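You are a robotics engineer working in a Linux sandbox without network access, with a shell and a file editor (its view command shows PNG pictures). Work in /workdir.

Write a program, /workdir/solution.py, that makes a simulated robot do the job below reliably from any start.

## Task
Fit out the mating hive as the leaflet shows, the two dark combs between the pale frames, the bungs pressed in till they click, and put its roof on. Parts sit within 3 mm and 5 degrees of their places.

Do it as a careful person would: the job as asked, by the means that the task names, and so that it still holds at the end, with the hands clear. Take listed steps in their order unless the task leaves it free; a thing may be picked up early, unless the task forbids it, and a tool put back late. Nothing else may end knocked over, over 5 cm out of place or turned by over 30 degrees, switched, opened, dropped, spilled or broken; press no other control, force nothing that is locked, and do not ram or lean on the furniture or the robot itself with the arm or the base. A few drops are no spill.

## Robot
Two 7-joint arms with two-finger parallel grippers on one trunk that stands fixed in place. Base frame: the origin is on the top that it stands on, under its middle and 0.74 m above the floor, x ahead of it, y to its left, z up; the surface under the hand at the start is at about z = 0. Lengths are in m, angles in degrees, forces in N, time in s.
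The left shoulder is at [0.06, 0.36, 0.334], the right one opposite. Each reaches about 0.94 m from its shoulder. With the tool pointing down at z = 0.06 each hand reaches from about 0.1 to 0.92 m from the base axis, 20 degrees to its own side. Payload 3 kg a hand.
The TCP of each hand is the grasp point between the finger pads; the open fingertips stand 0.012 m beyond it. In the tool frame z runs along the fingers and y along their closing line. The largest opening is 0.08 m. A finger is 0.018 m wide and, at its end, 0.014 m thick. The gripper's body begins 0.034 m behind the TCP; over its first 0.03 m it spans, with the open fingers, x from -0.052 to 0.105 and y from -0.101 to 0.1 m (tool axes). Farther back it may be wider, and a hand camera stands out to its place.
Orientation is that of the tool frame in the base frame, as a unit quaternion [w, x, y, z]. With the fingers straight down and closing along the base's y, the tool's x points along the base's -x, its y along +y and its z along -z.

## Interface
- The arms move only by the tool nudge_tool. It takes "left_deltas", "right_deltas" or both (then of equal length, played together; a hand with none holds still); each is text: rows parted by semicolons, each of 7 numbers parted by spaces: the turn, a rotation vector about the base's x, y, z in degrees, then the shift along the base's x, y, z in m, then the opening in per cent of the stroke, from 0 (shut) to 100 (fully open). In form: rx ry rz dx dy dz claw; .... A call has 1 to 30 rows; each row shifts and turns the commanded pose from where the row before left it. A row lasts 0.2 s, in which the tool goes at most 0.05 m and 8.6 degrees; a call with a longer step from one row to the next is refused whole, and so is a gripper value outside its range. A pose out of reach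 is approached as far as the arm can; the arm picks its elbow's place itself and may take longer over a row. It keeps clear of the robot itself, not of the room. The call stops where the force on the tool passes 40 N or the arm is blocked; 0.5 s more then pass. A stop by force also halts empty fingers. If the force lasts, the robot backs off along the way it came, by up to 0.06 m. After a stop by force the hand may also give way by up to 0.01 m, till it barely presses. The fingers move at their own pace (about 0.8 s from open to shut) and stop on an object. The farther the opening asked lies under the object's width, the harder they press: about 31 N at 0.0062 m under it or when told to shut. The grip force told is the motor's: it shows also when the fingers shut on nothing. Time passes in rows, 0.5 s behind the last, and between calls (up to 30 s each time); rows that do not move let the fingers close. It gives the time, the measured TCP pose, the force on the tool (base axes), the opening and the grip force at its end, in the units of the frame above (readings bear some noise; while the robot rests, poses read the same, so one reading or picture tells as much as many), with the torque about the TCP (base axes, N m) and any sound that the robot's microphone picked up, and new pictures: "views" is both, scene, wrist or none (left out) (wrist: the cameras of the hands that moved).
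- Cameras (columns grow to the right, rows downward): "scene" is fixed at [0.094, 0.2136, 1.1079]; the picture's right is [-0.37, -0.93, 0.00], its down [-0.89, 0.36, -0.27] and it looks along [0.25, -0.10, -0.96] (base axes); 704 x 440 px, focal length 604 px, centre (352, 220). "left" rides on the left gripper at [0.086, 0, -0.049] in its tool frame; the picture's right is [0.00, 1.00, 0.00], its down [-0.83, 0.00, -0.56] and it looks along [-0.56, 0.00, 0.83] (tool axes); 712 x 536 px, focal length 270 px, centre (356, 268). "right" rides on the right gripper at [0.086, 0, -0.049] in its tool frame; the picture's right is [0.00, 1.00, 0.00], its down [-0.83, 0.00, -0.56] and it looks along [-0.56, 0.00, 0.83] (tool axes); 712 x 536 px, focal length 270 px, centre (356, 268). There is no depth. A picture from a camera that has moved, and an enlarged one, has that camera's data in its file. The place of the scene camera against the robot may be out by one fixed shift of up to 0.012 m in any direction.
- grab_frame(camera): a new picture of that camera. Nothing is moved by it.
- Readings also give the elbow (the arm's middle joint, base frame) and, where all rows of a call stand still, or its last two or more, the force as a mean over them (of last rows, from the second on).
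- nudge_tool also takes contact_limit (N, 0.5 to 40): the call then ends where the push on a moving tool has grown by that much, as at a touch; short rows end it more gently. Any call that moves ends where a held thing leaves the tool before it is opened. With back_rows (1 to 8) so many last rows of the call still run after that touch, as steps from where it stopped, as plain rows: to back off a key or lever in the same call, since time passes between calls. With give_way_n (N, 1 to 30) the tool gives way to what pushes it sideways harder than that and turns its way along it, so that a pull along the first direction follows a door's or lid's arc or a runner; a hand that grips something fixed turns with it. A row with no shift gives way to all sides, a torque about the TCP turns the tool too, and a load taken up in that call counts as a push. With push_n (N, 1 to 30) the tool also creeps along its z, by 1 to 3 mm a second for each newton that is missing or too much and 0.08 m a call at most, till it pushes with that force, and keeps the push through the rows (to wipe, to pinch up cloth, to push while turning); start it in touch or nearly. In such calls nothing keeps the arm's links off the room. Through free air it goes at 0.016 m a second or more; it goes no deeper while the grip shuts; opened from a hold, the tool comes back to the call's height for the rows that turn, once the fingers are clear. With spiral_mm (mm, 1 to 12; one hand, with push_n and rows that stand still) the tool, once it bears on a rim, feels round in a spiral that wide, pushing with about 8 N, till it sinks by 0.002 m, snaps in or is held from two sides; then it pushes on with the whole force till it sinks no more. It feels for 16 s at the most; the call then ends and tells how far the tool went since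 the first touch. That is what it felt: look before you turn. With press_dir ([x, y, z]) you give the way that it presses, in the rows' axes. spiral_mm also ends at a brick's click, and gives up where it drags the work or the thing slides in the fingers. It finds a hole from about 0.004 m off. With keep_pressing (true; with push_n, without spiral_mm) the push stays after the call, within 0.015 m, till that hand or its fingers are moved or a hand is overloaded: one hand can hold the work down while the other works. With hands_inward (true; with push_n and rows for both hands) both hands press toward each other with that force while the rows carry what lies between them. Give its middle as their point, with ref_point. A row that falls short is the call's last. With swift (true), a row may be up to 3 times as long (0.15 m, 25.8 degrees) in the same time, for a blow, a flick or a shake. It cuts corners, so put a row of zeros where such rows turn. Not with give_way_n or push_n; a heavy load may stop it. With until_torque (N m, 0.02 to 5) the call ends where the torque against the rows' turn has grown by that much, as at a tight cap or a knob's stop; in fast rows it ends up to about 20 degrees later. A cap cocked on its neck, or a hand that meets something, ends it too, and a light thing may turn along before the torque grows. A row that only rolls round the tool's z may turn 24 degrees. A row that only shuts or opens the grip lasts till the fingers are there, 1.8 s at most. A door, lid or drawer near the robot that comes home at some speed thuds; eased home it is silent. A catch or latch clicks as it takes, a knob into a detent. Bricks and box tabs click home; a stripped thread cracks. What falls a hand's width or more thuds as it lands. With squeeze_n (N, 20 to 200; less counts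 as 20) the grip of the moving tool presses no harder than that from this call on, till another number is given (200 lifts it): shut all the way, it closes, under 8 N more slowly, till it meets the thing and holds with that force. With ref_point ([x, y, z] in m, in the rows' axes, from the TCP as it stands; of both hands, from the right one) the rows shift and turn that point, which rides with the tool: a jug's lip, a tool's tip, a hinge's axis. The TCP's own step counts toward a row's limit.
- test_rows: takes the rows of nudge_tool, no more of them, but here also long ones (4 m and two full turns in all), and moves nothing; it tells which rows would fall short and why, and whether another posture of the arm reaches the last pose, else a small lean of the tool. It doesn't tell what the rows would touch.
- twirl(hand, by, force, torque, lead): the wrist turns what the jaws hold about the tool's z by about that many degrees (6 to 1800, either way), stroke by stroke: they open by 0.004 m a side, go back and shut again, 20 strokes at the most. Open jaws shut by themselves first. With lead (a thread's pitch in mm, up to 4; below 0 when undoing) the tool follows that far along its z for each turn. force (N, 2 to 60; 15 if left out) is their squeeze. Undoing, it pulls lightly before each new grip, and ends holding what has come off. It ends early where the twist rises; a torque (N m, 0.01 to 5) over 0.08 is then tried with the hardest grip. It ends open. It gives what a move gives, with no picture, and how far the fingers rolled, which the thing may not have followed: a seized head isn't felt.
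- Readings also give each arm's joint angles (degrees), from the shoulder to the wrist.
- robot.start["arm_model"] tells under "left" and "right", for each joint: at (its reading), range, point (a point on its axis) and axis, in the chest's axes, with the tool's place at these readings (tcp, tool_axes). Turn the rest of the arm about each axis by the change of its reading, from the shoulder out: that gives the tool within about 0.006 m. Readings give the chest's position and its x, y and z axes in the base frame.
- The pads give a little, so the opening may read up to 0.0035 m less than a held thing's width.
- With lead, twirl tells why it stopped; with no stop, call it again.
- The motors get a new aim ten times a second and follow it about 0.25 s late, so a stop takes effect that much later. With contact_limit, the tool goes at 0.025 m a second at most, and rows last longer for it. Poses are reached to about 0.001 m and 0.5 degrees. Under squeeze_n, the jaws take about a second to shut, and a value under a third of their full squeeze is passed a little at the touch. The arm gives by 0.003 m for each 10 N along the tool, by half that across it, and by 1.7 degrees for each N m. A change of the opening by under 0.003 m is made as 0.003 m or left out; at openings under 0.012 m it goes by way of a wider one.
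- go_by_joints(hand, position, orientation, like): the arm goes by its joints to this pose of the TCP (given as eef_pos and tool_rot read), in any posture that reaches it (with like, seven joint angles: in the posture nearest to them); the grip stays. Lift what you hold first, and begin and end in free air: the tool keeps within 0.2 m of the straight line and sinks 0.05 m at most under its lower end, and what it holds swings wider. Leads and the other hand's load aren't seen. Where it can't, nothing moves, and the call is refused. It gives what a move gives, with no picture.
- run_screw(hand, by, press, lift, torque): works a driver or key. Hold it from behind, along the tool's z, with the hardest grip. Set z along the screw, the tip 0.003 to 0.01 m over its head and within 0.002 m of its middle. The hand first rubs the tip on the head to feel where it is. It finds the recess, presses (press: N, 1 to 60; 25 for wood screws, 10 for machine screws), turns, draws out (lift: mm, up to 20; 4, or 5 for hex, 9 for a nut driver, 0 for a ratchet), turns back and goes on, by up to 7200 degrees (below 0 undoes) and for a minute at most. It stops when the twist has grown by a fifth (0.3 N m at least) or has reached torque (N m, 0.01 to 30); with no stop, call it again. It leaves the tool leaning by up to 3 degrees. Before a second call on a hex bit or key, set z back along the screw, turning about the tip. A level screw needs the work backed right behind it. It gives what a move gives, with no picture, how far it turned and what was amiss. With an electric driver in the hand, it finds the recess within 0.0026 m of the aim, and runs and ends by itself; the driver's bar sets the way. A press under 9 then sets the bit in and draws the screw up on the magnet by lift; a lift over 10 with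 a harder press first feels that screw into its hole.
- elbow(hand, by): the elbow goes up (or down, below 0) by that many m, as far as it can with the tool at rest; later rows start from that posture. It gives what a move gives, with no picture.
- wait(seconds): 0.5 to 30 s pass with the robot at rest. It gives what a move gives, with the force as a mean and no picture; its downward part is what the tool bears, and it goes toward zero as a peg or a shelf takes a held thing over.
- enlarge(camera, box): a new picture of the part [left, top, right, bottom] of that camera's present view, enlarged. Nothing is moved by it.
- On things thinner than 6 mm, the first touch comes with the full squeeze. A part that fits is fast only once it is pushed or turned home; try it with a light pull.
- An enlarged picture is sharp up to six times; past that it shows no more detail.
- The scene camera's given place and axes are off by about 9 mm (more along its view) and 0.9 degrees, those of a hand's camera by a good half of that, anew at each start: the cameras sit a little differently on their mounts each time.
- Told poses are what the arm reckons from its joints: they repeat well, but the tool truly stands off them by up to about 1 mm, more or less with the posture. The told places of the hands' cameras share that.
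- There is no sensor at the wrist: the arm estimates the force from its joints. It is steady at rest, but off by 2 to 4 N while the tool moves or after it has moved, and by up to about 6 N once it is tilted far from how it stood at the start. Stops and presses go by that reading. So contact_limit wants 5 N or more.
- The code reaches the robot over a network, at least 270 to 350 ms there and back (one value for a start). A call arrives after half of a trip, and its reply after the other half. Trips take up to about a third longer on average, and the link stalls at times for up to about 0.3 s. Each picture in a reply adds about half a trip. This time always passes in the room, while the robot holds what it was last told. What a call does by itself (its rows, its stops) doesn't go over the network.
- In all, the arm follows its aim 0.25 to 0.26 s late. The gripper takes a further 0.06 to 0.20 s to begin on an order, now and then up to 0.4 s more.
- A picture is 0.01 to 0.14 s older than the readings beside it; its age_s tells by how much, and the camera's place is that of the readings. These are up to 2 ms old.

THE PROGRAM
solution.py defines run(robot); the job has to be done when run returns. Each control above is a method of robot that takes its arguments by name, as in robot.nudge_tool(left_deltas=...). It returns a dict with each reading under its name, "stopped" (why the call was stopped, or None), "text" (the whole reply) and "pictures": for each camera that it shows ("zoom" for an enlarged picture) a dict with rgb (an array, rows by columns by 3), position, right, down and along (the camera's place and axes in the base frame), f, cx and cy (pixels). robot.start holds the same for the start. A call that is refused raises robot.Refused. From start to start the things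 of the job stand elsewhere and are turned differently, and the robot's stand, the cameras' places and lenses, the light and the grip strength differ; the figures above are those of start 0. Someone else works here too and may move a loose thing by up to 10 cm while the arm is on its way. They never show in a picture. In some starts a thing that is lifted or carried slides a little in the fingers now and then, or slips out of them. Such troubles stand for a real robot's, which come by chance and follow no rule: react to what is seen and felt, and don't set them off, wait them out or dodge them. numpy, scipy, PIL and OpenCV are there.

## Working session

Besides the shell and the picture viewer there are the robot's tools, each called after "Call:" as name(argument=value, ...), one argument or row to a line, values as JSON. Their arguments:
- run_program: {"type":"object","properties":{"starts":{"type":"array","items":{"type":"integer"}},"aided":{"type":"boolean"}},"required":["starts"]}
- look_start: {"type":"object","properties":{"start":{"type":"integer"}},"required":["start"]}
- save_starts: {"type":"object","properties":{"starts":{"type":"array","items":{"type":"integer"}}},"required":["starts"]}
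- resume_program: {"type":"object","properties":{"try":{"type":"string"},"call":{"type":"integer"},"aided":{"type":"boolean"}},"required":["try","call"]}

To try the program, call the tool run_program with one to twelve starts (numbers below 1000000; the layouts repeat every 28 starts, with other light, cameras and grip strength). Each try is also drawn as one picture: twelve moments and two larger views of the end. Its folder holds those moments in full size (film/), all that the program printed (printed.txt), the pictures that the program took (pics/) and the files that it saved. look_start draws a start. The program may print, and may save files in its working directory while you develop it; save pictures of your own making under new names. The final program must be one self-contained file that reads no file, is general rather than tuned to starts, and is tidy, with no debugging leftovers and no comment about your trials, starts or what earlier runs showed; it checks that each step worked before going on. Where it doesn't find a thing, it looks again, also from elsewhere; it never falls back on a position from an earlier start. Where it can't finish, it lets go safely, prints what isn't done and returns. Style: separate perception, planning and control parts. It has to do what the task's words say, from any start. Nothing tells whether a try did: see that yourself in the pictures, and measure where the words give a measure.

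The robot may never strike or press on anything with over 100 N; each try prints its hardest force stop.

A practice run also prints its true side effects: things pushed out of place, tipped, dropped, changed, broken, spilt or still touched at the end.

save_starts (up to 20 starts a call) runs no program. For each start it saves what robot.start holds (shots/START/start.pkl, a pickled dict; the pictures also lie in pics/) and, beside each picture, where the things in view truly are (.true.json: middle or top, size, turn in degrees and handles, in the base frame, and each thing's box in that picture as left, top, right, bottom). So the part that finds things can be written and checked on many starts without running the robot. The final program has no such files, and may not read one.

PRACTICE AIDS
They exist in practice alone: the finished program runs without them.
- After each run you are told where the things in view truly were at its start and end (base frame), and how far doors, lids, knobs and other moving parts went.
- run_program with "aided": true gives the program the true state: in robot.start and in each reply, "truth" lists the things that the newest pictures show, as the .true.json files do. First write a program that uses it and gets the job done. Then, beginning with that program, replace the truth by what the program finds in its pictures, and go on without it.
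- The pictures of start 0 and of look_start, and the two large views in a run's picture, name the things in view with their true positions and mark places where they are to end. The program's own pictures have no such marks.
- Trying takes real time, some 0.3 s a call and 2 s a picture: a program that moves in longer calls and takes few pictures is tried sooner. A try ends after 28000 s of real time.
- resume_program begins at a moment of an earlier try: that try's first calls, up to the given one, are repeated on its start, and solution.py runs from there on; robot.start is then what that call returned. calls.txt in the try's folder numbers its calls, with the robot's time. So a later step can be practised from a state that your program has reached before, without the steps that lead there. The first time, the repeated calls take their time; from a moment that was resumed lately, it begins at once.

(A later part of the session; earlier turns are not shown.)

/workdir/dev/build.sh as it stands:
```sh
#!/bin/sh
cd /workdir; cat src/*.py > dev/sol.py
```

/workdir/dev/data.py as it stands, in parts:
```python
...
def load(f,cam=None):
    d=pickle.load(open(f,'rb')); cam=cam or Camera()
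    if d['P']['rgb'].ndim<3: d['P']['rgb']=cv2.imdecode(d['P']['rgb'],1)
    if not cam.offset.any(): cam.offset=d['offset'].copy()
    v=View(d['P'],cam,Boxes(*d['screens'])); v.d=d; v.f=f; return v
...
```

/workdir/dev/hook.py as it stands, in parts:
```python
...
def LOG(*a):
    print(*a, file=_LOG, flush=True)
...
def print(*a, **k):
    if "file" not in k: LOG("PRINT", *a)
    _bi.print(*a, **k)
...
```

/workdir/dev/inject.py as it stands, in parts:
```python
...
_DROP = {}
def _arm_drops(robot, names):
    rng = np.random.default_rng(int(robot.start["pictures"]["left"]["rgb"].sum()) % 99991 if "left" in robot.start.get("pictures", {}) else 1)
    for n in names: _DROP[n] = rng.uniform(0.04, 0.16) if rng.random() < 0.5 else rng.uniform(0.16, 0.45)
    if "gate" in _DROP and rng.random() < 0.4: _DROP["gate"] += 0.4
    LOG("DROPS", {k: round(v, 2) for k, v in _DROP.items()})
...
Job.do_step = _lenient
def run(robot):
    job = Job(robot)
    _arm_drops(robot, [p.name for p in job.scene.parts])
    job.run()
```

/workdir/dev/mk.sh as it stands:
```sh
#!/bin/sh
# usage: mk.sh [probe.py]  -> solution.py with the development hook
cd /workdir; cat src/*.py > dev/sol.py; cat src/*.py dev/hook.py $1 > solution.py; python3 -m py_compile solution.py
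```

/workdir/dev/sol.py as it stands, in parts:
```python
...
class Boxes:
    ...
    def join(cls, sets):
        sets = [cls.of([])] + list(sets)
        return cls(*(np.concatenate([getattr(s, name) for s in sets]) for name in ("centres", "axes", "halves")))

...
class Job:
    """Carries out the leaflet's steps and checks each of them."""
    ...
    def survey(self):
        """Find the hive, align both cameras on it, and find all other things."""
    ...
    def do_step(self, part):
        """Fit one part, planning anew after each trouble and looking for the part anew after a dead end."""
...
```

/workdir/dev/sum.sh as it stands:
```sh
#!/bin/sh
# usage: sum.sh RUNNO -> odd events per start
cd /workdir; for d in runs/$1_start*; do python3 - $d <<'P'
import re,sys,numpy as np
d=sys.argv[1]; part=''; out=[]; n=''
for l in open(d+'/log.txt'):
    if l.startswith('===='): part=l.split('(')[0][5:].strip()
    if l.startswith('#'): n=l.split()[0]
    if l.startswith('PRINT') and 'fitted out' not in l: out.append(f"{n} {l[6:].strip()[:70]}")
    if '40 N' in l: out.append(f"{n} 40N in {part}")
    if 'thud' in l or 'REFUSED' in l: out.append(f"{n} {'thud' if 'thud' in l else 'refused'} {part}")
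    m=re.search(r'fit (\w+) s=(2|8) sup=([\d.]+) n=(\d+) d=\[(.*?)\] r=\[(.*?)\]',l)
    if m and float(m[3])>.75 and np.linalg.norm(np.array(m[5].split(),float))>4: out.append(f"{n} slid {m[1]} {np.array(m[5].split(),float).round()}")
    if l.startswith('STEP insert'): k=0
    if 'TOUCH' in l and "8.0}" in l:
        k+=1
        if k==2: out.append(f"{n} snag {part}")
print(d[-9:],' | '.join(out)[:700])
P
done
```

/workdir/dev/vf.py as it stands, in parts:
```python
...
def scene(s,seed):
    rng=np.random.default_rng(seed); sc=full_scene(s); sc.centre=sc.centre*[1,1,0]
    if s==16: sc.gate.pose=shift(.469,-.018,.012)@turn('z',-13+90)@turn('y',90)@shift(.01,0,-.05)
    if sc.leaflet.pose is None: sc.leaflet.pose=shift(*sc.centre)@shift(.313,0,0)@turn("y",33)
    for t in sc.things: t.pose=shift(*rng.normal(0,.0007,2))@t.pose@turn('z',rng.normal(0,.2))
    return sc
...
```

Call:
run_program(
  starts=[256,258,255,237,257,251,262,242,246,238],
)

```text
start 256: the program ran to its end; ended at 797 s after 355 calls; force stops 0; side effects: none; picture: runs/039_start256/film.png
truly, at the start (base frame, m): foundation frame middle [0.457, 0.271, 0.058], turned -92.0 degrees; comb frame middle [0.454, 0.191, 0.058], turned -92.0 degrees; comb frame middle [0.453, 0.151, 0.058], turned -92.0 degrees; foundation frame middle [0.456, 0.231, 0.058], turned -92.0 degrees; queen excluder middle [0.451, 0.111, 0.064], turned -92.0 degrees; entrance gate middle [0.577, -0.062, 0.004], turned -17.0 degrees; syrup feeder middle [0.345, 0.403, 0.053], turned 102.0 degrees; crown board middle [0.241, -0.388, 0.013], turned 114.0 degrees; hive roof middle [0.513, -0.411, 0.032], turned -95.0 degrees; cork bung middle [0.269, 0.139, 0.012], turned -81.0 degrees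; cork bung middle [0.296, 0.252, 0.012], turned -92.0 degrees; leaflet middle [0.734, -0.1, 0.133], turned -90.0 degrees; frame rack middle [0.453, 0.171, 0.014], turned -92.0 degrees; mating hive middle [0.308, -0.1, 0.069], turned -90.0 degrees
truly, at the end (base frame, m): foundation frame middle [0.325, -0.009, 0.074], turned 90.0 degrees; comb frame middle [0.325, -0.045, 0.074], turned 90.0 degrees; comb frame middle [0.325, -0.082, 0.074], turned -90.0 degrees; foundation frame middle [0.325, -0.117, 0.074], turned -90.0 degrees; queen excluder middle [0.326, -0.143, 0.068], turned 90.0 degrees; entrance gate middle [0.23, -0.102, 0.062], turned -90.0 degrees; syrup feeder middle [0.326, -0.181, 0.065], turned 90.0 degrees; crown board middle [0.325, -0.101, 0.138], turned -90.0 degrees; hive roof middle [0.326, -0.103, 0.153], turned -90.0 degrees; cork bung middle [0.324, -0.026, 0.138], turned -174.0 degrees; cork bung middle [0.325, -0.176, 0.138], turned 104.0 degrees
The hive is fitted out.

start 258: the program ran to its end; ended at 731 s after 341 calls; force stops 0; side effects: none; picture: runs/039_start258/film.png
truly, at the start (base frame, m): foundation frame middle [0.494, 0.15, 0.058], turned -90.0 degrees; comb frame middle [0.494, 0.07, 0.058], turned -90.0 degrees; comb frame middle [0.494, 0.03, 0.058], turned -90.0 degrees; foundation frame middle [0.494, 0.11, 0.058], turned -90.0 degrees; queen excluder middle [0.495, -0.01, 0.064], turned -90.0 degrees; entrance gate middle [0.595, -0.252, 0.004], turned 4.0 degrees; syrup feeder middle [0.259, 0.037, 0.053], turned 0.0 degrees; crown board middle [0.229, -0.552, 0.013], turned -33.0 degrees; hive roof middle [0.501, -0.517, 0.032], turned -85.0 degrees; cork bung middle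 [0.359, 0.098, 0.012], turned 160.0 degrees; leaflet middle [0.734, -0.2, 0.133], turned -90.0 degrees; frame rack middle [0.494, 0.05, 0.014], turned -90.0 degrees; mating hive middle [0.308, -0.2, 0.069], turned -90.0 degrees
truly, at the end (base frame, m): foundation frame middle [0.325, -0.109, 0.074], turned 90.0 degrees; entrance gate middle [0.23, -0.202, 0.062], turned -90.0 degrees; syrup feeder middle [0.326, -0.281, 0.065], turned 90.0 degrees; crown board middle [0.325, -0.2, 0.138], turned 90.0 degrees; hive roof middle [0.326, -0.201, 0.153], turned 90.0 degrees; cork bung middle [0.326, -0.275, 0.138], turned -134.0 degrees
feeder: the feeder is not where it was
The hive is fitted out.

start 255: the program ran to its end; ended at 721 s after 347 calls; force stops 1, the hardest at 40 N; side effects: none; picture: runs/039_start255/film.png
truly, at the start (base frame, m): foundation frame middle [0.479, 0.185, 0.058], turned -86.0 degrees; comb frame middle [0.485, 0.105, 0.058], turned -86.0 degrees; comb frame middle [0.487, 0.065, 0.058], turned -86.0 degrees; foundation frame middle [0.482, 0.145, 0.058], turned -86.0 degrees; queen excluder middle [0.49, 0.025, 0.064], turned -86.0 degrees; entrance gate middle [0.304, 0.25, 0.004], turned 59.0 degrees; syrup feeder middle [0.512, -0.264, 0.053], turned -49.0 degrees; crown board middle [0.196, -0.53, 0.013], turned 5.0 degrees; hive roof middle [0.512, -0.5, 0.032], turned -90.0 degrees; cork bung middle [0.328, 0.034, 0.012], turned -101.0 degrees; cork bung middle [0.322, 0.099, 0.012], turned 82.0 degrees; leaflet middle [0.738, -0.238, 0.133], turned -90.0 degrees; mating hive middle [0.308, -0.2, 0.069], turned -90.0 degrees; frame rack middle [0.486, 0.085, 0.014], turned -86.0 degrees
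truly, at the end (base frame, m): foundation frame middle [0.325, -0.109, 0.074], turned 90.0 degrees; entrance gate middle [0.23, -0.201, 0.062], turned -90.0 degrees; syrup feeder middle [0.325, -0.281, 0.065], turned -90.0 degrees; crown board middle [0.326, -0.201, 0.138], turned 90.0 degrees; hive roof middle [0.325, -0.201, 0.153], turned 90.0 degrees; cork bung middle [0.326, -0.276, 0.138], turned -13.0 degrees
feeder: the feeder is not where it was
The hive is fitted out.

start 237: the program ran to its end; ended at 701 s after 338 calls; force stops 0; side effects: none; picture: runs/039_start237/film.png
truly, at the start (base frame, m): foundation frame middle [0.531, 0.294, 0.058], turned -90.0 degrees; comb frame middle [0.531, 0.214, 0.058], turned -90.0 degrees; comb frame middle [0.531, 0.174, 0.058], turned -90.0 degrees; foundation frame middle [0.531, 0.254, 0.058], turned -90.0 degrees; queen excluder middle [0.53, 0.134, 0.064], turned -90.0 degrees; entrance gate middle [0.303, 0.358, 0.004], turned 126.0 degrees; syrup feeder middle [0.512, -0.051, 0.053], turned 79.0 degrees; crown board middle [0.275, -0.451, 0.013], turned -128.0 degrees; hive roof middle [0.521, -0.371, 0.032], turned -88.0 degrees; cork bung middle [0.275, 0.174, 0.012], turned -105.0 degrees; leaflet middle [0.734, -0.1, 0.133], turned -90.0 degrees; frame rack middle [0.531, 0.194, 0.014], turned -90.0 degrees; mating hive middle [0.308, -0.1, 0.069], turned -90.0 degrees
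truly, at the end (base frame, m): foundation frame middle [0.326, -0.116, 0.074], turned 90.0 degrees; comb frame middle [0.326, -0.044, 0.074], turned 90.0 degrees; comb frame middle [0.326, -0.08, 0.074], turned 90.0 degrees; foundation frame middle [0.325, -0.008, 0.074], turned 90.0 degrees; queen excluder middle [0.326, -0.142, 0.068], turned 90.0 degrees; entrance gate middle [0.23, -0.1, 0.062], turned -90.0 degrees; syrup feeder middle [0.326, -0.179, 0.065], turned 90.0 degrees; crown board middle [0.325, -0.099, 0.138], turned 90.0 degrees; hive roof middle [0.325, -0.1, 0.153], turned -90.0 degrees; cork bung middle [0.325, -0.024, 0.138], turned -165.0 degrees; cork bung middle [0.326, -0.174, 0.138], turned 164.0 degrees
The hive is fitted out.

start 257: the program ran to its end; ended at 1033 s after 438 calls; force stops 0; side effects: none; picture: runs/039_start257/film.png
truly, at the start (base frame, m): foundation frame middle [0.465, 0.316, 0.058], turned -101.0 degrees; comb frame middle [0.45, 0.238, 0.058], turned -101.0 degrees; comb frame middle [0.443, 0.199, 0.058], turned -101.0 degrees; foundation frame middle [0.458, 0.277, 0.058], turned -101.0 degrees; queen excluder middle [0.435, 0.159, 0.064], turned -101.0 degrees; entrance gate middle [0.49, -0.001, 0.004], turned -168.0 degrees; syrup feeder middle [0.109, 0.121, 0.053], turned 156.0 degrees; crown board middle [0.232, -0.41, 0.013], turned -108.0 degrees; hive roof middle [0.464, -0.205, 0.032], turned -90.0 degrees; cork bung middle [0.219, 0.235, 0.012], turned 18.0 degrees; cork bung middle [0.282, 0.231, 0.012], turned -95.0 degrees; leaflet middle [0.674, -0.097, 0.133], turned -89.0 degrees; frame rack middle [0.446, 0.218, 0.014], turned -101.0 degrees; mating hive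 middle [0.258, -0.1, 0.069], turned -90.0 degrees
truly, at the end (base frame, m): hive roof middle [0.272, -0.104, 0.153], turned -90.0 degrees; frame rack middle [0.446, 0.218, 0.014], turned -101.0 degrees
second pale frame: the second pale frame slipped out of the left hand
The hive is fitted out.

start 251: the program ran to its end; ended at 785 s after 365 calls; force stops 0; side effects: none; picture: runs/039_start251/film.png
truly, at the start (base frame, m): foundation frame middle [0.42, 0.163, 0.058], turned -82.0 degrees; comb frame middle [0.431, 0.084, 0.058], turned -82.0 degrees; comb frame middle [0.437, 0.045, 0.058], turned -82.0 degrees; foundation frame middle [0.425, 0.124, 0.058], turned -82.0 degrees; queen excluder middle [0.442, 0.005, 0.064], turned -82.0 degrees; entrance gate middle [0.465, -0.201, 0.004], turned -123.0 degrees; syrup feeder middle [0.426, -0.298, 0.053], turned -178.0 degrees; crown board middle [0.198, -0.529, 0.013], turned -12.0 degrees; hive roof middle [0.471, -0.526, 0.032], turned -93.0 degrees; cork bung middle [0.206, -0.028, 0.012], turned -109.0 degrees; cork bung middle [0.179, 0.04, 0.012], turned -87.0 degrees; frame rack middle [0.434, 0.064, 0.014], turned -82.0 degrees; leaflet middle [0.684, -0.25, 0.133], turned -90.0 degrees; mating hive middle [0.258, -0.25, 0.069], turned -90.0 degrees
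truly, at the end (base frame, m): comb frame middle [0.276, -0.196, 0.074], turned 90.0 degrees; foundation frame middle [0.277, -0.16, 0.074], turned 90.0 degrees; entrance gate middle [0.181, -0.251, 0.062], turned -90.0 degrees; crown board middle [0.277, -0.253, 0.138], turned 90.0 degrees; hive roof middle [0.275, -0.252, 0.153], turned 90.0 degrees; cork bung middle [0.277, -0.178, 0.138], turned -50.0 degrees; cork bung middle [0.276, -0.328, 0.138], turned -38.0 degrees
second bung: the second bung is not where it was
The hive is fitted out.

start 262: the program ran to its end; ended at 725 s after 361 calls; force stops 1, the hardest at 40 N; side effects: none; picture: runs/039_start262/film.png
truly, at the start (base frame, m): foundation frame middle [0.446, 0.168, 0.058], turned -74.0 degrees; comb frame middle [0.468, 0.091, 0.058], turned -74.0 degrees; comb frame middle [0.478, 0.052, 0.058], turned -74.0 degrees; foundation frame middle [0.457, 0.129, 0.058], turned -74.0 degrees; queen excluder middle [0.489, 0.013, 0.064], turned -74.0 degrees; entrance gate middle [0.194, -0.01, 0.004], turned 167.0 degrees; syrup feeder middle [0.42, -0.251, 0.053], turned 171.0 degrees; crown board middle [0.243, -0.543, 0.013], turned -79.0 degrees; hive roof middle [0.469, -0.534, 0.032], turned -87.0 degrees; cork bung middle [0.346, 0.021, 0.012], turned -90.0 degrees; cork bung middle [0.275, 0.028, 0.012], turned -75.0 degrees; leaflet middle [0.684, -0.25, 0.133], turned -90.0 degrees; frame rack middle [0.473, 0.071, 0.014], turned -74.0 degrees; mating hive middle [0.258, -0.25, 0.069], turned -90.0 degrees
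truly, at the end (base frame, m): comb frame middle [0.276, -0.195, 0.074], turned -90.0 degrees; foundation frame middle [0.276, -0.16, 0.074], turned -90.0 degrees; entrance gate middle [0.18, -0.251, 0.062], turned -90.0 degrees; crown board middle [0.276, -0.252, 0.138], turned 90.0 degrees; hive roof middle [0.275, -0.251, 0.153], turned 90.0 degrees; cork bung middle [0.275, -0.177, 0.138], turned -30.0 degrees; cork bung middle [0.276, -0.327, 0.138], turned -14.0 degrees
The hive is fitted out.

start 242: the program ran to its end; ended at 732 s after 360 calls; force stops 0; side effects: none; picture: runs/039_start242/film.png
truly, at the start (base frame, m): foundation frame middle [0.514, 0.485, 0.058], turned -93.0 degrees; comb frame middle [0.509, 0.405, 0.058], turned -93.0 degrees; comb frame middle [0.507, 0.365, 0.058], turned -93.0 degrees; foundation frame middle [0.511, 0.445, 0.058], turned -93.0 degrees; queen excluder middle [0.505, 0.325, 0.064], turned -93.0 degrees; entrance gate middle [0.282, 0.295, 0.004], turned -100.0 degrees; syrup feeder middle [0.491, 0.155, 0.053], turned 94.0 degrees; crown board middle [0.242, -0.163, 0.013], turned 168.0 degrees; hive roof middle [0.519, -0.178, 0.032], turned -91.0 degrees; cork bung middle [0.362, 0.412, 0.012], turned 63.0 degrees; cork bung middle [0.26, 0.51, 0.012], turned -51.0 degrees; leaflet middle [0.731, 0.079, 0.133], turned -90.0 degrees; frame rack middle [0.508, 0.385, 0.014], turned -93.0 degrees; mating hive middle [0.307, 0.1, 0.069], turned -90.0 degrees
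truly, at the end (base frame, m): foundation frame middle [0.326, 0.19, 0.074], turned -90.0 degrees; entrance gate middle [0.231, 0.098, 0.062], turned -90.0 degrees; crown board middle [0.327, 0.099, 0.138], turned -90.0 degrees; hive roof middle [0.325, 0.098, 0.153], turned -90.0 degrees; cork bung middle [0.327, 0.024, 0.138], turned 37.0 degrees; cork bung middle [0.327, 0.174, 0.138], turned -74.0 degrees
The hive is fitted out.

start 246: the program ran to its end; ended at 807 s after 370 calls; force stops 0; side effects: none; picture: runs/039_start246/film.png
truly, at the start (base frame, m): foundation frame middle [0.418, 0.158, 0.058], turned -93.0 degrees; comb frame middle [0.413, 0.078, 0.058], turned -93.0 degrees; comb frame middle [0.411, 0.038, 0.058], turned -93.0 degrees; foundation frame middle [0.415, 0.118, 0.058], turned -93.0 degrees; queen excluder middle [0.408, -0.002, 0.064], turned -93.0 degrees; entrance gate middle [0.6, 0.056, 0.004], turned -84.0 degrees; syrup feeder middle [0.159, -0.005, 0.053], turned 127.0 degrees; crown board middle [0.156, -0.551, 0.013], turned 3.0 degrees; hive roof middle [0.459, -0.557, 0.032], turned 89.0 degrees; cork bung middle [0.269, 0.032, 0.012], turned -90.0 degrees; cork bung middle [0.271, 0.113, 0.012], turned 64.0 degrees; frame rack middle [0.412, 0.058, 0.014], turned -93.0 degrees; leaflet middle [0.672, -0.246, 0.133], turned -91.0 degrees; mating hive middle [0.258, -0.25, 0.069], turned -90.0 degrees
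truly, at the end (base frame, m): foundation frame middle [0.277, -0.159, 0.074], turned 90.0 degrees; comb frame middle [0.276, -0.195, 0.074], turned 90.0 degrees; entrance gate middle [0.181, -0.25, 0.062], turned -90.0 degrees; crown board middle [0.276, -0.251, 0.138], turned 90.0 degrees; hive roof middle [0.276, -0.251, 0.153], turned -90.0 degrees; cork bung middle [0.276, -0.326, 0.138], turned -43.0 degrees; cork bung middle [0.276, -0.176, 0.138], turned 86.0 degrees
The hive is fitted out.

start 238: the program ran to its end; ended at 886 s after 406 calls; force stops 0; side effects: none; picture: runs/039_start238/film.png
truly, at the start (base frame, m): foundation frame middle [0.478, 0.343, 0.058], turned -91.0 degrees; comb frame middle [0.476, 0.263, 0.058], turned -91.0 degrees; comb frame middle [0.475, 0.223, 0.058], turned -91.0 degrees; foundation frame middle [0.477, 0.303, 0.058], turned -91.0 degrees; queen excluder middle [0.475, 0.183, 0.064], turned -91.0 degrees; entrance gate middle [0.158, 0.175, 0.004], turned -45.0 degrees; syrup feeder middle [0.45, 0.041, 0.053], turned 100.0 degrees; crown board middle [0.239, -0.385, 0.013], turned -92.0 degrees; hive roof middle [0.444, -0.343, 0.032], turned -86.0 degrees; cork bung middle [0.345, 0.191, 0.012], turned -116.0 degrees; cork bung middle [0.299, 0.34, 0.012], turned 42.0 degrees; leaflet middle [0.676, -0.033, 0.133], turned -88.0 degrees; frame rack middle [0.476, 0.243, 0.014], turned -91.0 degrees; mating hive middle [0.258, -0.05, 0.069], turned -90.0 degrees
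truly, at the end (base frame, m): comb frame middle [0.275, 0.005, 0.074], turned -90.0 degrees; entrance gate middle [0.18, -0.051, 0.062], turned -90.0 degrees; syrup feeder middle [0.275, -0.13, 0.065], turned -90.0 degrees; crown board middle [0.276, -0.05, 0.138], turned -90.0 degrees; hive roof middle [0.275, -0.051, 0.153], turned -90.0 degrees; frame rack middle [0.476, 0.243, 0.014], turned -91.0 degrees
gate: go_by_joints was refused: it found no way there; nothing moved
crown board: the crown board is not where it was
The hive is fitted out.
```

```bash
cd /workdir; sh dev/sum.sh 039; grep -h -B3 -A2 "40 N" runs/039_start255/log.txt runs/039_start262/log.txt | cut -c1-220
```

```text
_start237 #49 refused gate | #326 slid ROOF [-0. -4. -2.]
_start238 #63 refused gate | #65 refused gate | #65 gate: go_by_joints was refused: it found no way there; nothing moved | #268 crown board: the crown board is not where it was
_start242 #171 slid COMB [ 5. -0.  1.] | #173 snag first comb
_start246 #135 refused first comb | #137 refused first comb
_start251 #142 refused first comb | #144 refused first comb | #311 second bung: the second bung is not where it was
_start255 #49 refused gate | #92 feeder: the feeder is not where it was | #240 40N in crown board | #335 slid ROOF [ 1.  3. -3.]
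_start256 #274 slid CROWN [ 1. -4. -4.] | #346 slid ROOF [-0. -4.  1.]
_start257 #48 refused gate | #232 thud second pale frame | #233 second pale frame: the second pale frame slipped out of the left hand | #411 snag roof
_start258 #105 feeder: the feeder is not where it was
_start262 #64 refused gate | #81 refused excluder | #82 refused excluder | #138 refused first comb | #140 refused first comb | #192 40N in second comb | #276 slid CROWN [-0.  1. -4.]
    fit CROWN s=3 sup=0.91 n=189 d=[-0.24  0.26 -0.09] r=[-0.04  0.01 -0.01] -> [ 195.5 -530.2    1.8] [ 0.    0.13 95.04]
#238 t=508.0 nudge r n=1  p=[ 281.5 -567.1   67.3] F=[-2.4 -2.4  2.1] M=[ 0.17 -0.32 -0.05] w=0.0  
#239 t=510.9 nudge r n=10 {'contact_limit': 6.0} p=[ 281.6 -567.5   28.7] F=[-2.6 -0.6  2.1] M=[-0.07 -0.36 -0.07] w=0.0  
#240 t=513.6 nudge r n=18 {'contact_limit': 5.0} p=[ 281.4 -567.8   22.9] F=[-0.9 -0.4  1.5] M=[ 0.02 -0.2  -0.01] w=0.0 stopped in row 10 (right hand): the force on the tool passed its limit at 40 N (the readings are fr
#241 t=520.4 nudge r n=30 {'contact_limit': 22.0} p=[ 331.6 -654.4   22.8] F=[-2.9  3.4  7.3] M=[ 0.   -0.33 -0.09] w=0.4  
#242 t=523.4 nudge r n=11 {'contact_limit': 22.0} p=[ 351.6 -689.4   23.8] F=[-2.4 -0.7 -0.7] M=[-0.22 -0.34 -0.21] w=0.0  
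--
    fit COMB s=2 sup=0.93 n=110 d=[-0.87  0.05 -0.26] r=[ 0.04  0.24 -0.  ] -> [ 274.1 -193.8   53.1] [0.05 0.38 0.28]
    fit HIVE s=1.5 sup=0.90 n=242 d=[-0.83 -0.01  0.17] r=[-0.    0.02 -0.02] -> [ 274.5 -249.8    0.3] [-0.    0.02 -0.07]
#191 t=399.0 nudge l n=12 {'contact_limit': 8.0} p=[ 274.8 -194.3  129.7] F=[0.6 0.4 1.7] M=[-0.01 -0.05 -0.08] w=19.0  
#192 t=400.6 nudge l n=3 {'contact_limit': 8.0} p=[ 275.  -194.1  124.2] F=[-0.2 -0.2  0.9] M=[ 0.05 -0.07  0.03] w=19.0 stopped in row 3 (left hand): the force on the tool passed its limit at 40 N (the readings are from
#193 t=402.1 nudge l n=1  p=[ 274.8 -194.   124.1] F=[ 0.4 -0.4  1.2] M=[ 0.14 -0.11  0.04] w=22.1  
#194 t=403.7 nudge l n=4  p=[ 274.5 -193.8  154.9] F=[-0.7 -0.6 -0.7] M=[ 0.1  -0.13 -0.06] w=22.1  
```

View /workdir/runs/039_start257/film.png

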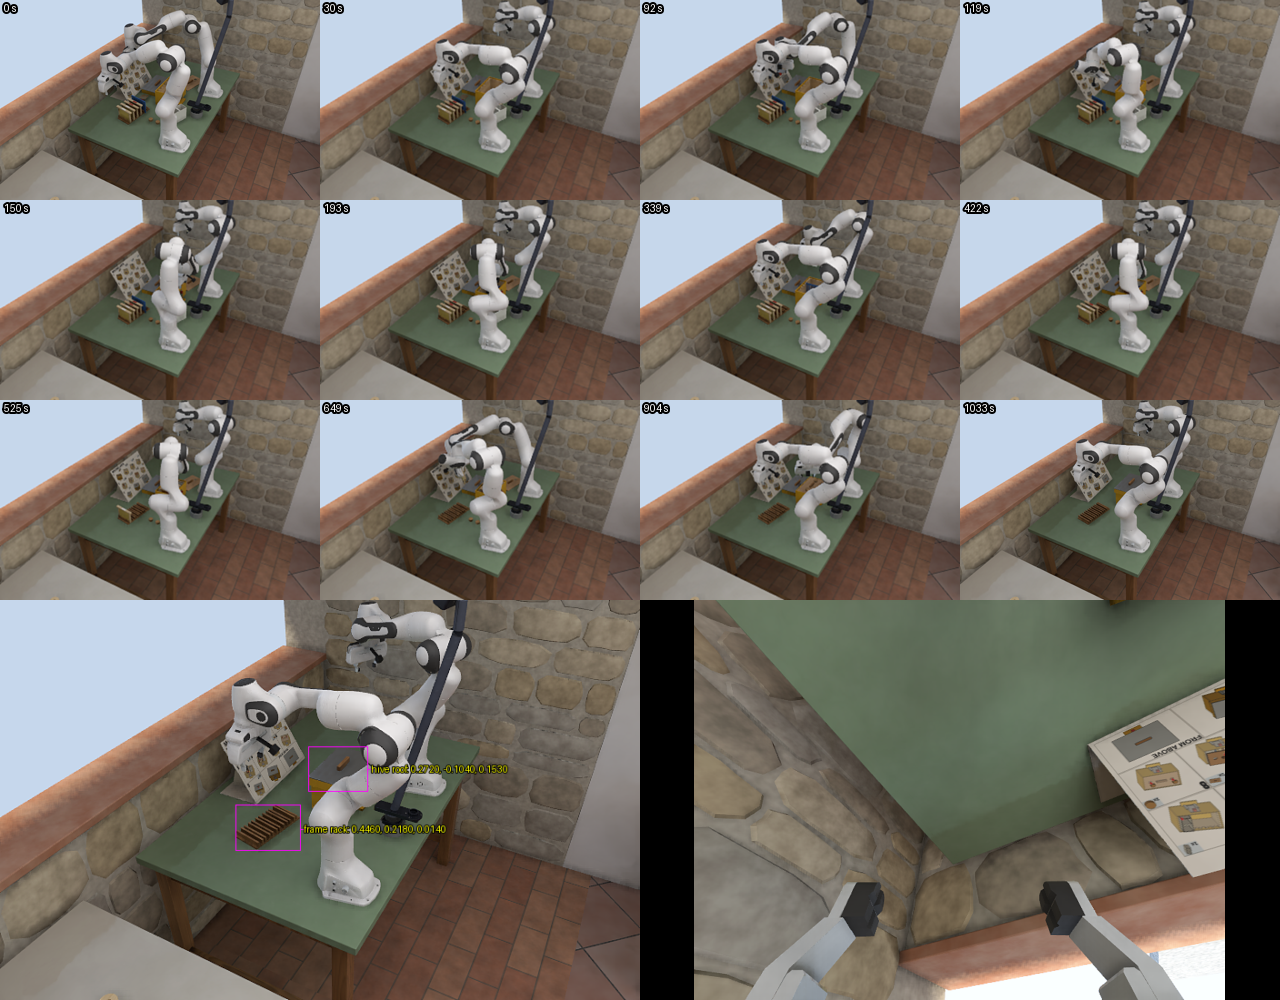

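```bash
cd /workdir; grep -E "fit (HIVE|ROOF|CROWN)|====" runs/039_start257/log.txt | awk '/====/{print last; print; next} /HIVE/{last=$0} END{print last}' | cut -c1-150 | tail -12; grep -E "fit ROOF" runs/039_start257/log.txt | tail -1 | cut -c1-150; echo; grep -oh "passed its limit at [0-9]* N" runs/0[23]*/log.txt | sort | uniq -c; echo; grep -h -B2 -A3 REFUSED runs/039_start238/log.txt runs/039_start246/log.txt  runs/039_start262/log.txt | grep -v "    fit" | cut -c1-210 | head -60
```

```text
==== first pale frame (after call 193)
    fit HIVE s=1.5 sup=0.97 n=405 d=[ 0.73 -1.41 -0.14] r=[ 0.01  0.11 -0.23] -> [ 275.2 -101.2   -0.2] [ 0.01  0.11 -0.2 ]
==== second pale frame (after call 221)
    fit HIVE s=1.5 sup=0.97 n=417 d=[ 0.65 -1.45  0.36] r=[-0.01  0.08 -0.1 ] -> [ 275.1 -101.3    0.4] [-0.01  0.08 -0.07]
==== crown board (after call 283)
    fit HIVE s=1.5 sup=1.00 n=268 d=[ 0.8  -1.51  0.09] r=[ 0.01  0.02 -0.14] -> [ 275.3 -101.3    0.1] [ 0.01  0.02 -0.11]
==== first bung (after call 325)
    fit HIVE s=1.5 sup=1.00 n=268 d=[ 0.8  -1.51  0.09] r=[ 0.01  0.02 -0.14] -> [ 275.3 -101.3    0.1] [ 0.01  0.02 -0.11]
==== second bung (after call 348)
    fit HIVE s=1.5 sup=1.00 n=268 d=[ 0.8  -1.51  0.09] r=[ 0.01  0.02 -0.14] -> [ 275.3 -101.3    0.1] [ 0.01  0.02 -0.11]
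==== roof (after call 371)
    fit HIVE s=1.5 sup=0.98 n=212 d=[-1.66  0.4  -0.13] r=[ 0.01 -0.   -0.68] -> [272.8 -99.4  -0.1] [ 0.01 -0.   -0.65]
    fit ROOF s=1.5 sup=0.98 n=140 d=[ 0.76  4.09 -0.95] r=[-0.   -0.05  0.2 ] -> [ 272.  -103.5  119.9] [ -0.01  -0.05 179.55]

     17 passed its limit at 40 N
      5 passed its limit at 42 N
      1 passed its limit at 43 N
      1 passed its limit at 44 N
      1 passed its limit at 45 N

STEP insert
#62 t=152.5 go_by r n=1  p=[ 380.  -497.5  413.7] F=[-1.   0.8 -1.1] M=[-0.11  0.13  0.1 ] w=80.0  
#63 REFUSED go_by_joints was refused: it found no way there; nothing moved
#64 t=157.1 go_by l n=1  p=[221.2 198.8 246.5] F=[0.8 0.5 0.9] M=[-0.15 -0.07  0.1 ] w=18.0  
#65 REFUSED go_by_joints was refused: it found no way there; nothing moved
PRINT gate: go_by_joints was refused: it found no way there; nothing moved
PLAN fit gate left cost 12.0 tilt -0 FROM HAND (-14, 0, 89) w18  0.1s
STEP insert
--
STEP take
#134 t=315.1 nudge l n=1  p=[ 275.7 -328.8  269. ] F=[ 0.3  1.  -1.6] M=[-0.05  0.1  -0.13] w=25.7  
#135 REFUSED go_by_joints was refused: it found no way there; nothing moved
#136 t=317.1 go_by r n=1  p=[ 380.6 -708.2  441.7] F=[-1.3 -0.6  1.9] M=[ 0.02 -0.29 -0.04] w=79.9  
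#137 REFUSED go_by_joints was refused: it found no way there; nothing moved
#138 t=319.5 go_by l n=1  p=[ 326.  -229.9  319.6] F=[-0.1 -0.4 -2.2] M=[-0.02 -0.07 -0.06] w=25.7  
#139 t=322.1 go_by l n=1  p=[380.7 359.8 413.8] F=[ 1.9  0.6 -1. ] M=[ 0.18  0.25 -0.02] w=25.7  
#140 t=323.8 go_by r n=1  p=[ 379.9 -698.1  414.1] F=[-2.2 -0.4  0.9] M=[ 0.06 -0.38 -0.05] w=79.9  
--
#62 t=151.3 go_by r n=1  p=[ 537.4 -290.8  378.4] F=[-0.3 -0.7  0.8] M=[0.07 0.12 0.14] w=80.1  
#63 t=154.0 go_by r n=1  p=[ 396.1 -722.8  385.1] F=[ 0.  -0.5  0.7] M=[0.14 0.29 0.03] w=80.1  
#64 REFUSED go_by_joints was refused: it found no way there; nothing moved
#65 t=158.7 go_by l n=1  p=[262.5  48.5 212.3] F=[2.6 1.8 0.6] M=[-0.18  0.16  0.09] w=17.9  
#66 t=162.1 go_by l n=1  p=[170.2 -57.8 181. ] F=[1.5 0.3 1.5] M=[ 0.06  0.   -0.02] w=17.9  
#67 t=162.1 grab_frame left
--
STEP take
#80 t=187.7 nudge l n=1  p=[ 170.  -249.2  182.1] F=[ 1.1 -0.5 -0.3] M=[-0.04  0.17  0.06] w=19.6  
#81 REFUSED go_by_joints was refused: it found no way there; nothing moved
#82 REFUSED go_by_joints was refused: it found no way there; nothing moved
#83 t=190.9 go_by l n=1  p=[434.3  47.6 347.1] F=[ 1.1 -0.3  0.2] M=[-0.07  0.08 -0.12] w=19.6  
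#84 t=193.1 go_by l n=1  p=[379.5 359.9 413.9] F=[ 1.1 -1.1  0.4] M=[0.15 0.07 0.02] w=19.6  
#85 t=196.0 go_by r n=1  p=[ 380.6 -692.4  413.5] F=[-1.5 -0.6  2.1] M=[0.03 0.25 0.09] w=80.1  
--
STEP take
#137 t=299.8 nudge l n=1  p=[ 274.3 -328.3  268.8] F=[ 0.6  0.2 -0.1] M=[-0.13 -0.12 -0.04] w=26.3  
#138 REFUSED go_by_joints was refused: it found no way there; nothing moved
#139 t=301.8 go_by r n=1  p=[ 382.7 -702.6  442. ] F=[-0.6 -1.6  2. ] M=[0.14 0.05 0.16] w=80.1  
#140 REFUSED go_by_joints was refused: it found no way there; nothing moved
#141 t=305.4 go_by l n=1  p=[487.8  37.5 407.7] F=[ 0.7 -1.1  0.6] M=[-0.08  0.03 -0.19] w=26.3  ['LIKE [ 28.  -4.  11. 112.  -6.  73.  -6.] GOT [ 33.  -4.   6. 112.  -6.  74.  -6.]']
#142 t=307.5 go_by l n=1  p=[379.7 359.2 413.8] F=[ 1.4 -0.8  1.3] M=[0.08 0.09 0.02] w=26.3  
#143 t=309.3 go_by r n=1  p=[ 380.2 -692.4  413.5] F=[-0.6 -1.4  1.5] M=[0.06 0.02 0.01] w=80.1  
```

```bash
cd /workdir; cat dev/fcases.py | head -40; ls runs/031_start*/state_* | wc -l; grep -h "^LIES" runs/031_start*/log.txt runs/03[2-9]_start*/log.txt | awk '{print $2,$3}' | sed 's/#.*//' | sort | uniq -c
```

```text
# FreeSearch on every look_round of some runs: fcases.py RUN...
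from fs import *
import re,sol
for run in sys.argv[1:]:
    L=open(f'/workdir/runs/{run}/log.txt').read().split('\n'); ns=[]; part=''; seen=0
    for l in L:
        if l.startswith('===='): part=l[5:].split(' (')[0]
        if l.startswith('STEP look_round'): ns=[]
        m=re.match(r'#(\d+) .*grab_frame',l)
        if m: ns.append(int(m[1]))
        if l.startswith('  free '):
            fs=[f'/workdir/runs/{run}/v{n:03d}.pkl' for n in ns]
            if not all(map(os.path.exists,fs)) or seen>5: continue
            seen+=1; cams={}; views=[load(f,cams.setdefault(pickle.load(open(f,'rb'))['offset'].tobytes(),Camera())) for f in fs]
            sc=scene_from(views[-1]); shape=getattr(sol,l.split()[1]); th=next((t for t in sc.parts if t.shape is shape and t.pose is None),None)
            if th is None: continue
            v=views[0]; c=v.eye+v.pose[:3,2]*(0.05-v.eye[2])/v.pose[2,2]
            t0=time.time(); fit=FreeSearch(th,views,sc).best(c[:2]-.22,c[:2]+.22,[sc.hive.pose@p.seat for p in sc.twins(th)],Watch.LOOSE[0])
            old=re.sub(' +',' ',l[7:]).split(' mid')[0]
            print(run[4:],ns[0],len(ns),old,'\n      ->',fit and f'sup {fit.support:.2f} n {fit.count} det {fit.detail} col {fit.colour:.2f} mid {apply(fit.pose,shape.middle).round(3)} z {fit.pose[:3,2].round(2)} x {fit.pose[:3,0].round(2)}',f'{time.time()-t0:.1f}s',flush=True)
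376
      2 crown board
     49 excluder 
     11 feeder 
     13 first bung
      6 first comb
      8 first pale
     26 gate 
     13 roof 
     26 second bung
     10 second comb
      4 second pale
```

```bash
cd /workdir; python3 - <<'EOF'
import glob,re,pickle
cases=[]
for d in sorted(glob.glob('runs/03[1-489]_start*')):
    seen=set(); r,s=re.match(r'runs/(\d+)_start(\d+)',d).groups()
    for l in open(d+'/log.txt'):
        m=re.match(r'LIES (.*) #(\d+)',l)
        if m and m[1] not in seen and glob.glob(f'{d}/state_{int(m[2]):04d}.pkl') and 'excluder' not in m[1]: seen.add(m[1]); cases.append(f'{r}/{s}:{m[2]}')
    for f in sorted(glob.glob(d+'/state_*.pkl')):
        st=pickle.load(open(f,'rb'))
        if any(st.get('held',[])) and ('held',st['part']) not in seen: seen.add(('held',st['part'])); cases.append(f"{r}/{s}:{st['call']}")
open('/tmp/cases.txt','w').write(' '.join(cases)); print(len(cases))
EOF
sh dev/build.sh; (dev/py case.py $(cat /tmp/cases.txt) > /tmp/new.txt 2>&1; cat src_038/*.py > dev/sol.py; dev/py case.py $(cat /tmp/cases.txt) > /tmp/old.txt 2>&1; sh dev/build.sh; echo done > /tmp/cmp_done) ; wc -l /tmp/new.txt /tmp/old.txt
```

```text
64
  64 /tmp/new.txt
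  64 /tmp/old.txt
 128 total
```

```bash
cd /workdir; python3 - <<'EOF'
import re
N=open('/tmp/new.txt').read().split('\n'); O=open('/tmp/old.txt').read().split('\n')
k=lambda l:(l.split(': ')[1].split()[0],'MEET' in l)
tn=to=0
for n,o in zip(N,O):
    if not n: continue
    tn+=int(n.split()[-1][:-1]); to+=int(o.split()[-1][:-1])
    if k(n)!=k(o) or 'NOWAY' in n: print(n[:110],'\n     OLD',o.split(': ')[1][:80])
print(tn,to,sum('NOWAY' in l for l in N),sum('NOWAY' in l for l in O))
EOF
```

```text
031/1008:297 first pale frame: NOWAY 13s 
     OLD NOWAY 11s
031/1017:603 second bung: NOWAY 2s 
     OLD NOWAY 2s
031/1020:300 first pale frame: NOWAY 7s 
     OLD NOWAY 7s
032/198:44 gate: NOWAY 1s 
     OLD NOWAY 1s
032/199:43 gate: NOWAY 1s 
     OLD NOWAY 1s
032/201:39 gate: NOWAY 1s 
     OLD NOWAY 1s
032/202:54 gate: NOWAY 1s 
     OLD NOWAY 1s
032/205:75 gate: NOWAY 1s 
     OLD NOWAY 2s
038/235:93 gate: NOWAY 7s 
     OLD NOWAY 9s
408 386 9 9
```

```bash
cd /workdir; python3 - <<'EOF'
s=open('dev/inject.py').read()
s=s[:s.index('def run(robot):')]+'''def run(robot):
    job = Job(robot)
    _arm_drops(robot, [])
    rng = np.random.default_rng(int(robot.start["pictures"]["left"]["rgb"].sum()) % 99991)
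    _DROP["excluder"] = rng.uniform(0.12, 0.5)
    LOG("DROPS", _DROP)
    job.survey()
    job.do_step(job.scene.excluder)
    print("END", job.scene.excluder in job.scene.fitted)
'''
open('dev/inject_ex.py','w').write(s)
EOF
sh dev/mk.sh dev/inject_ex.py
```

```text
(no output)
```

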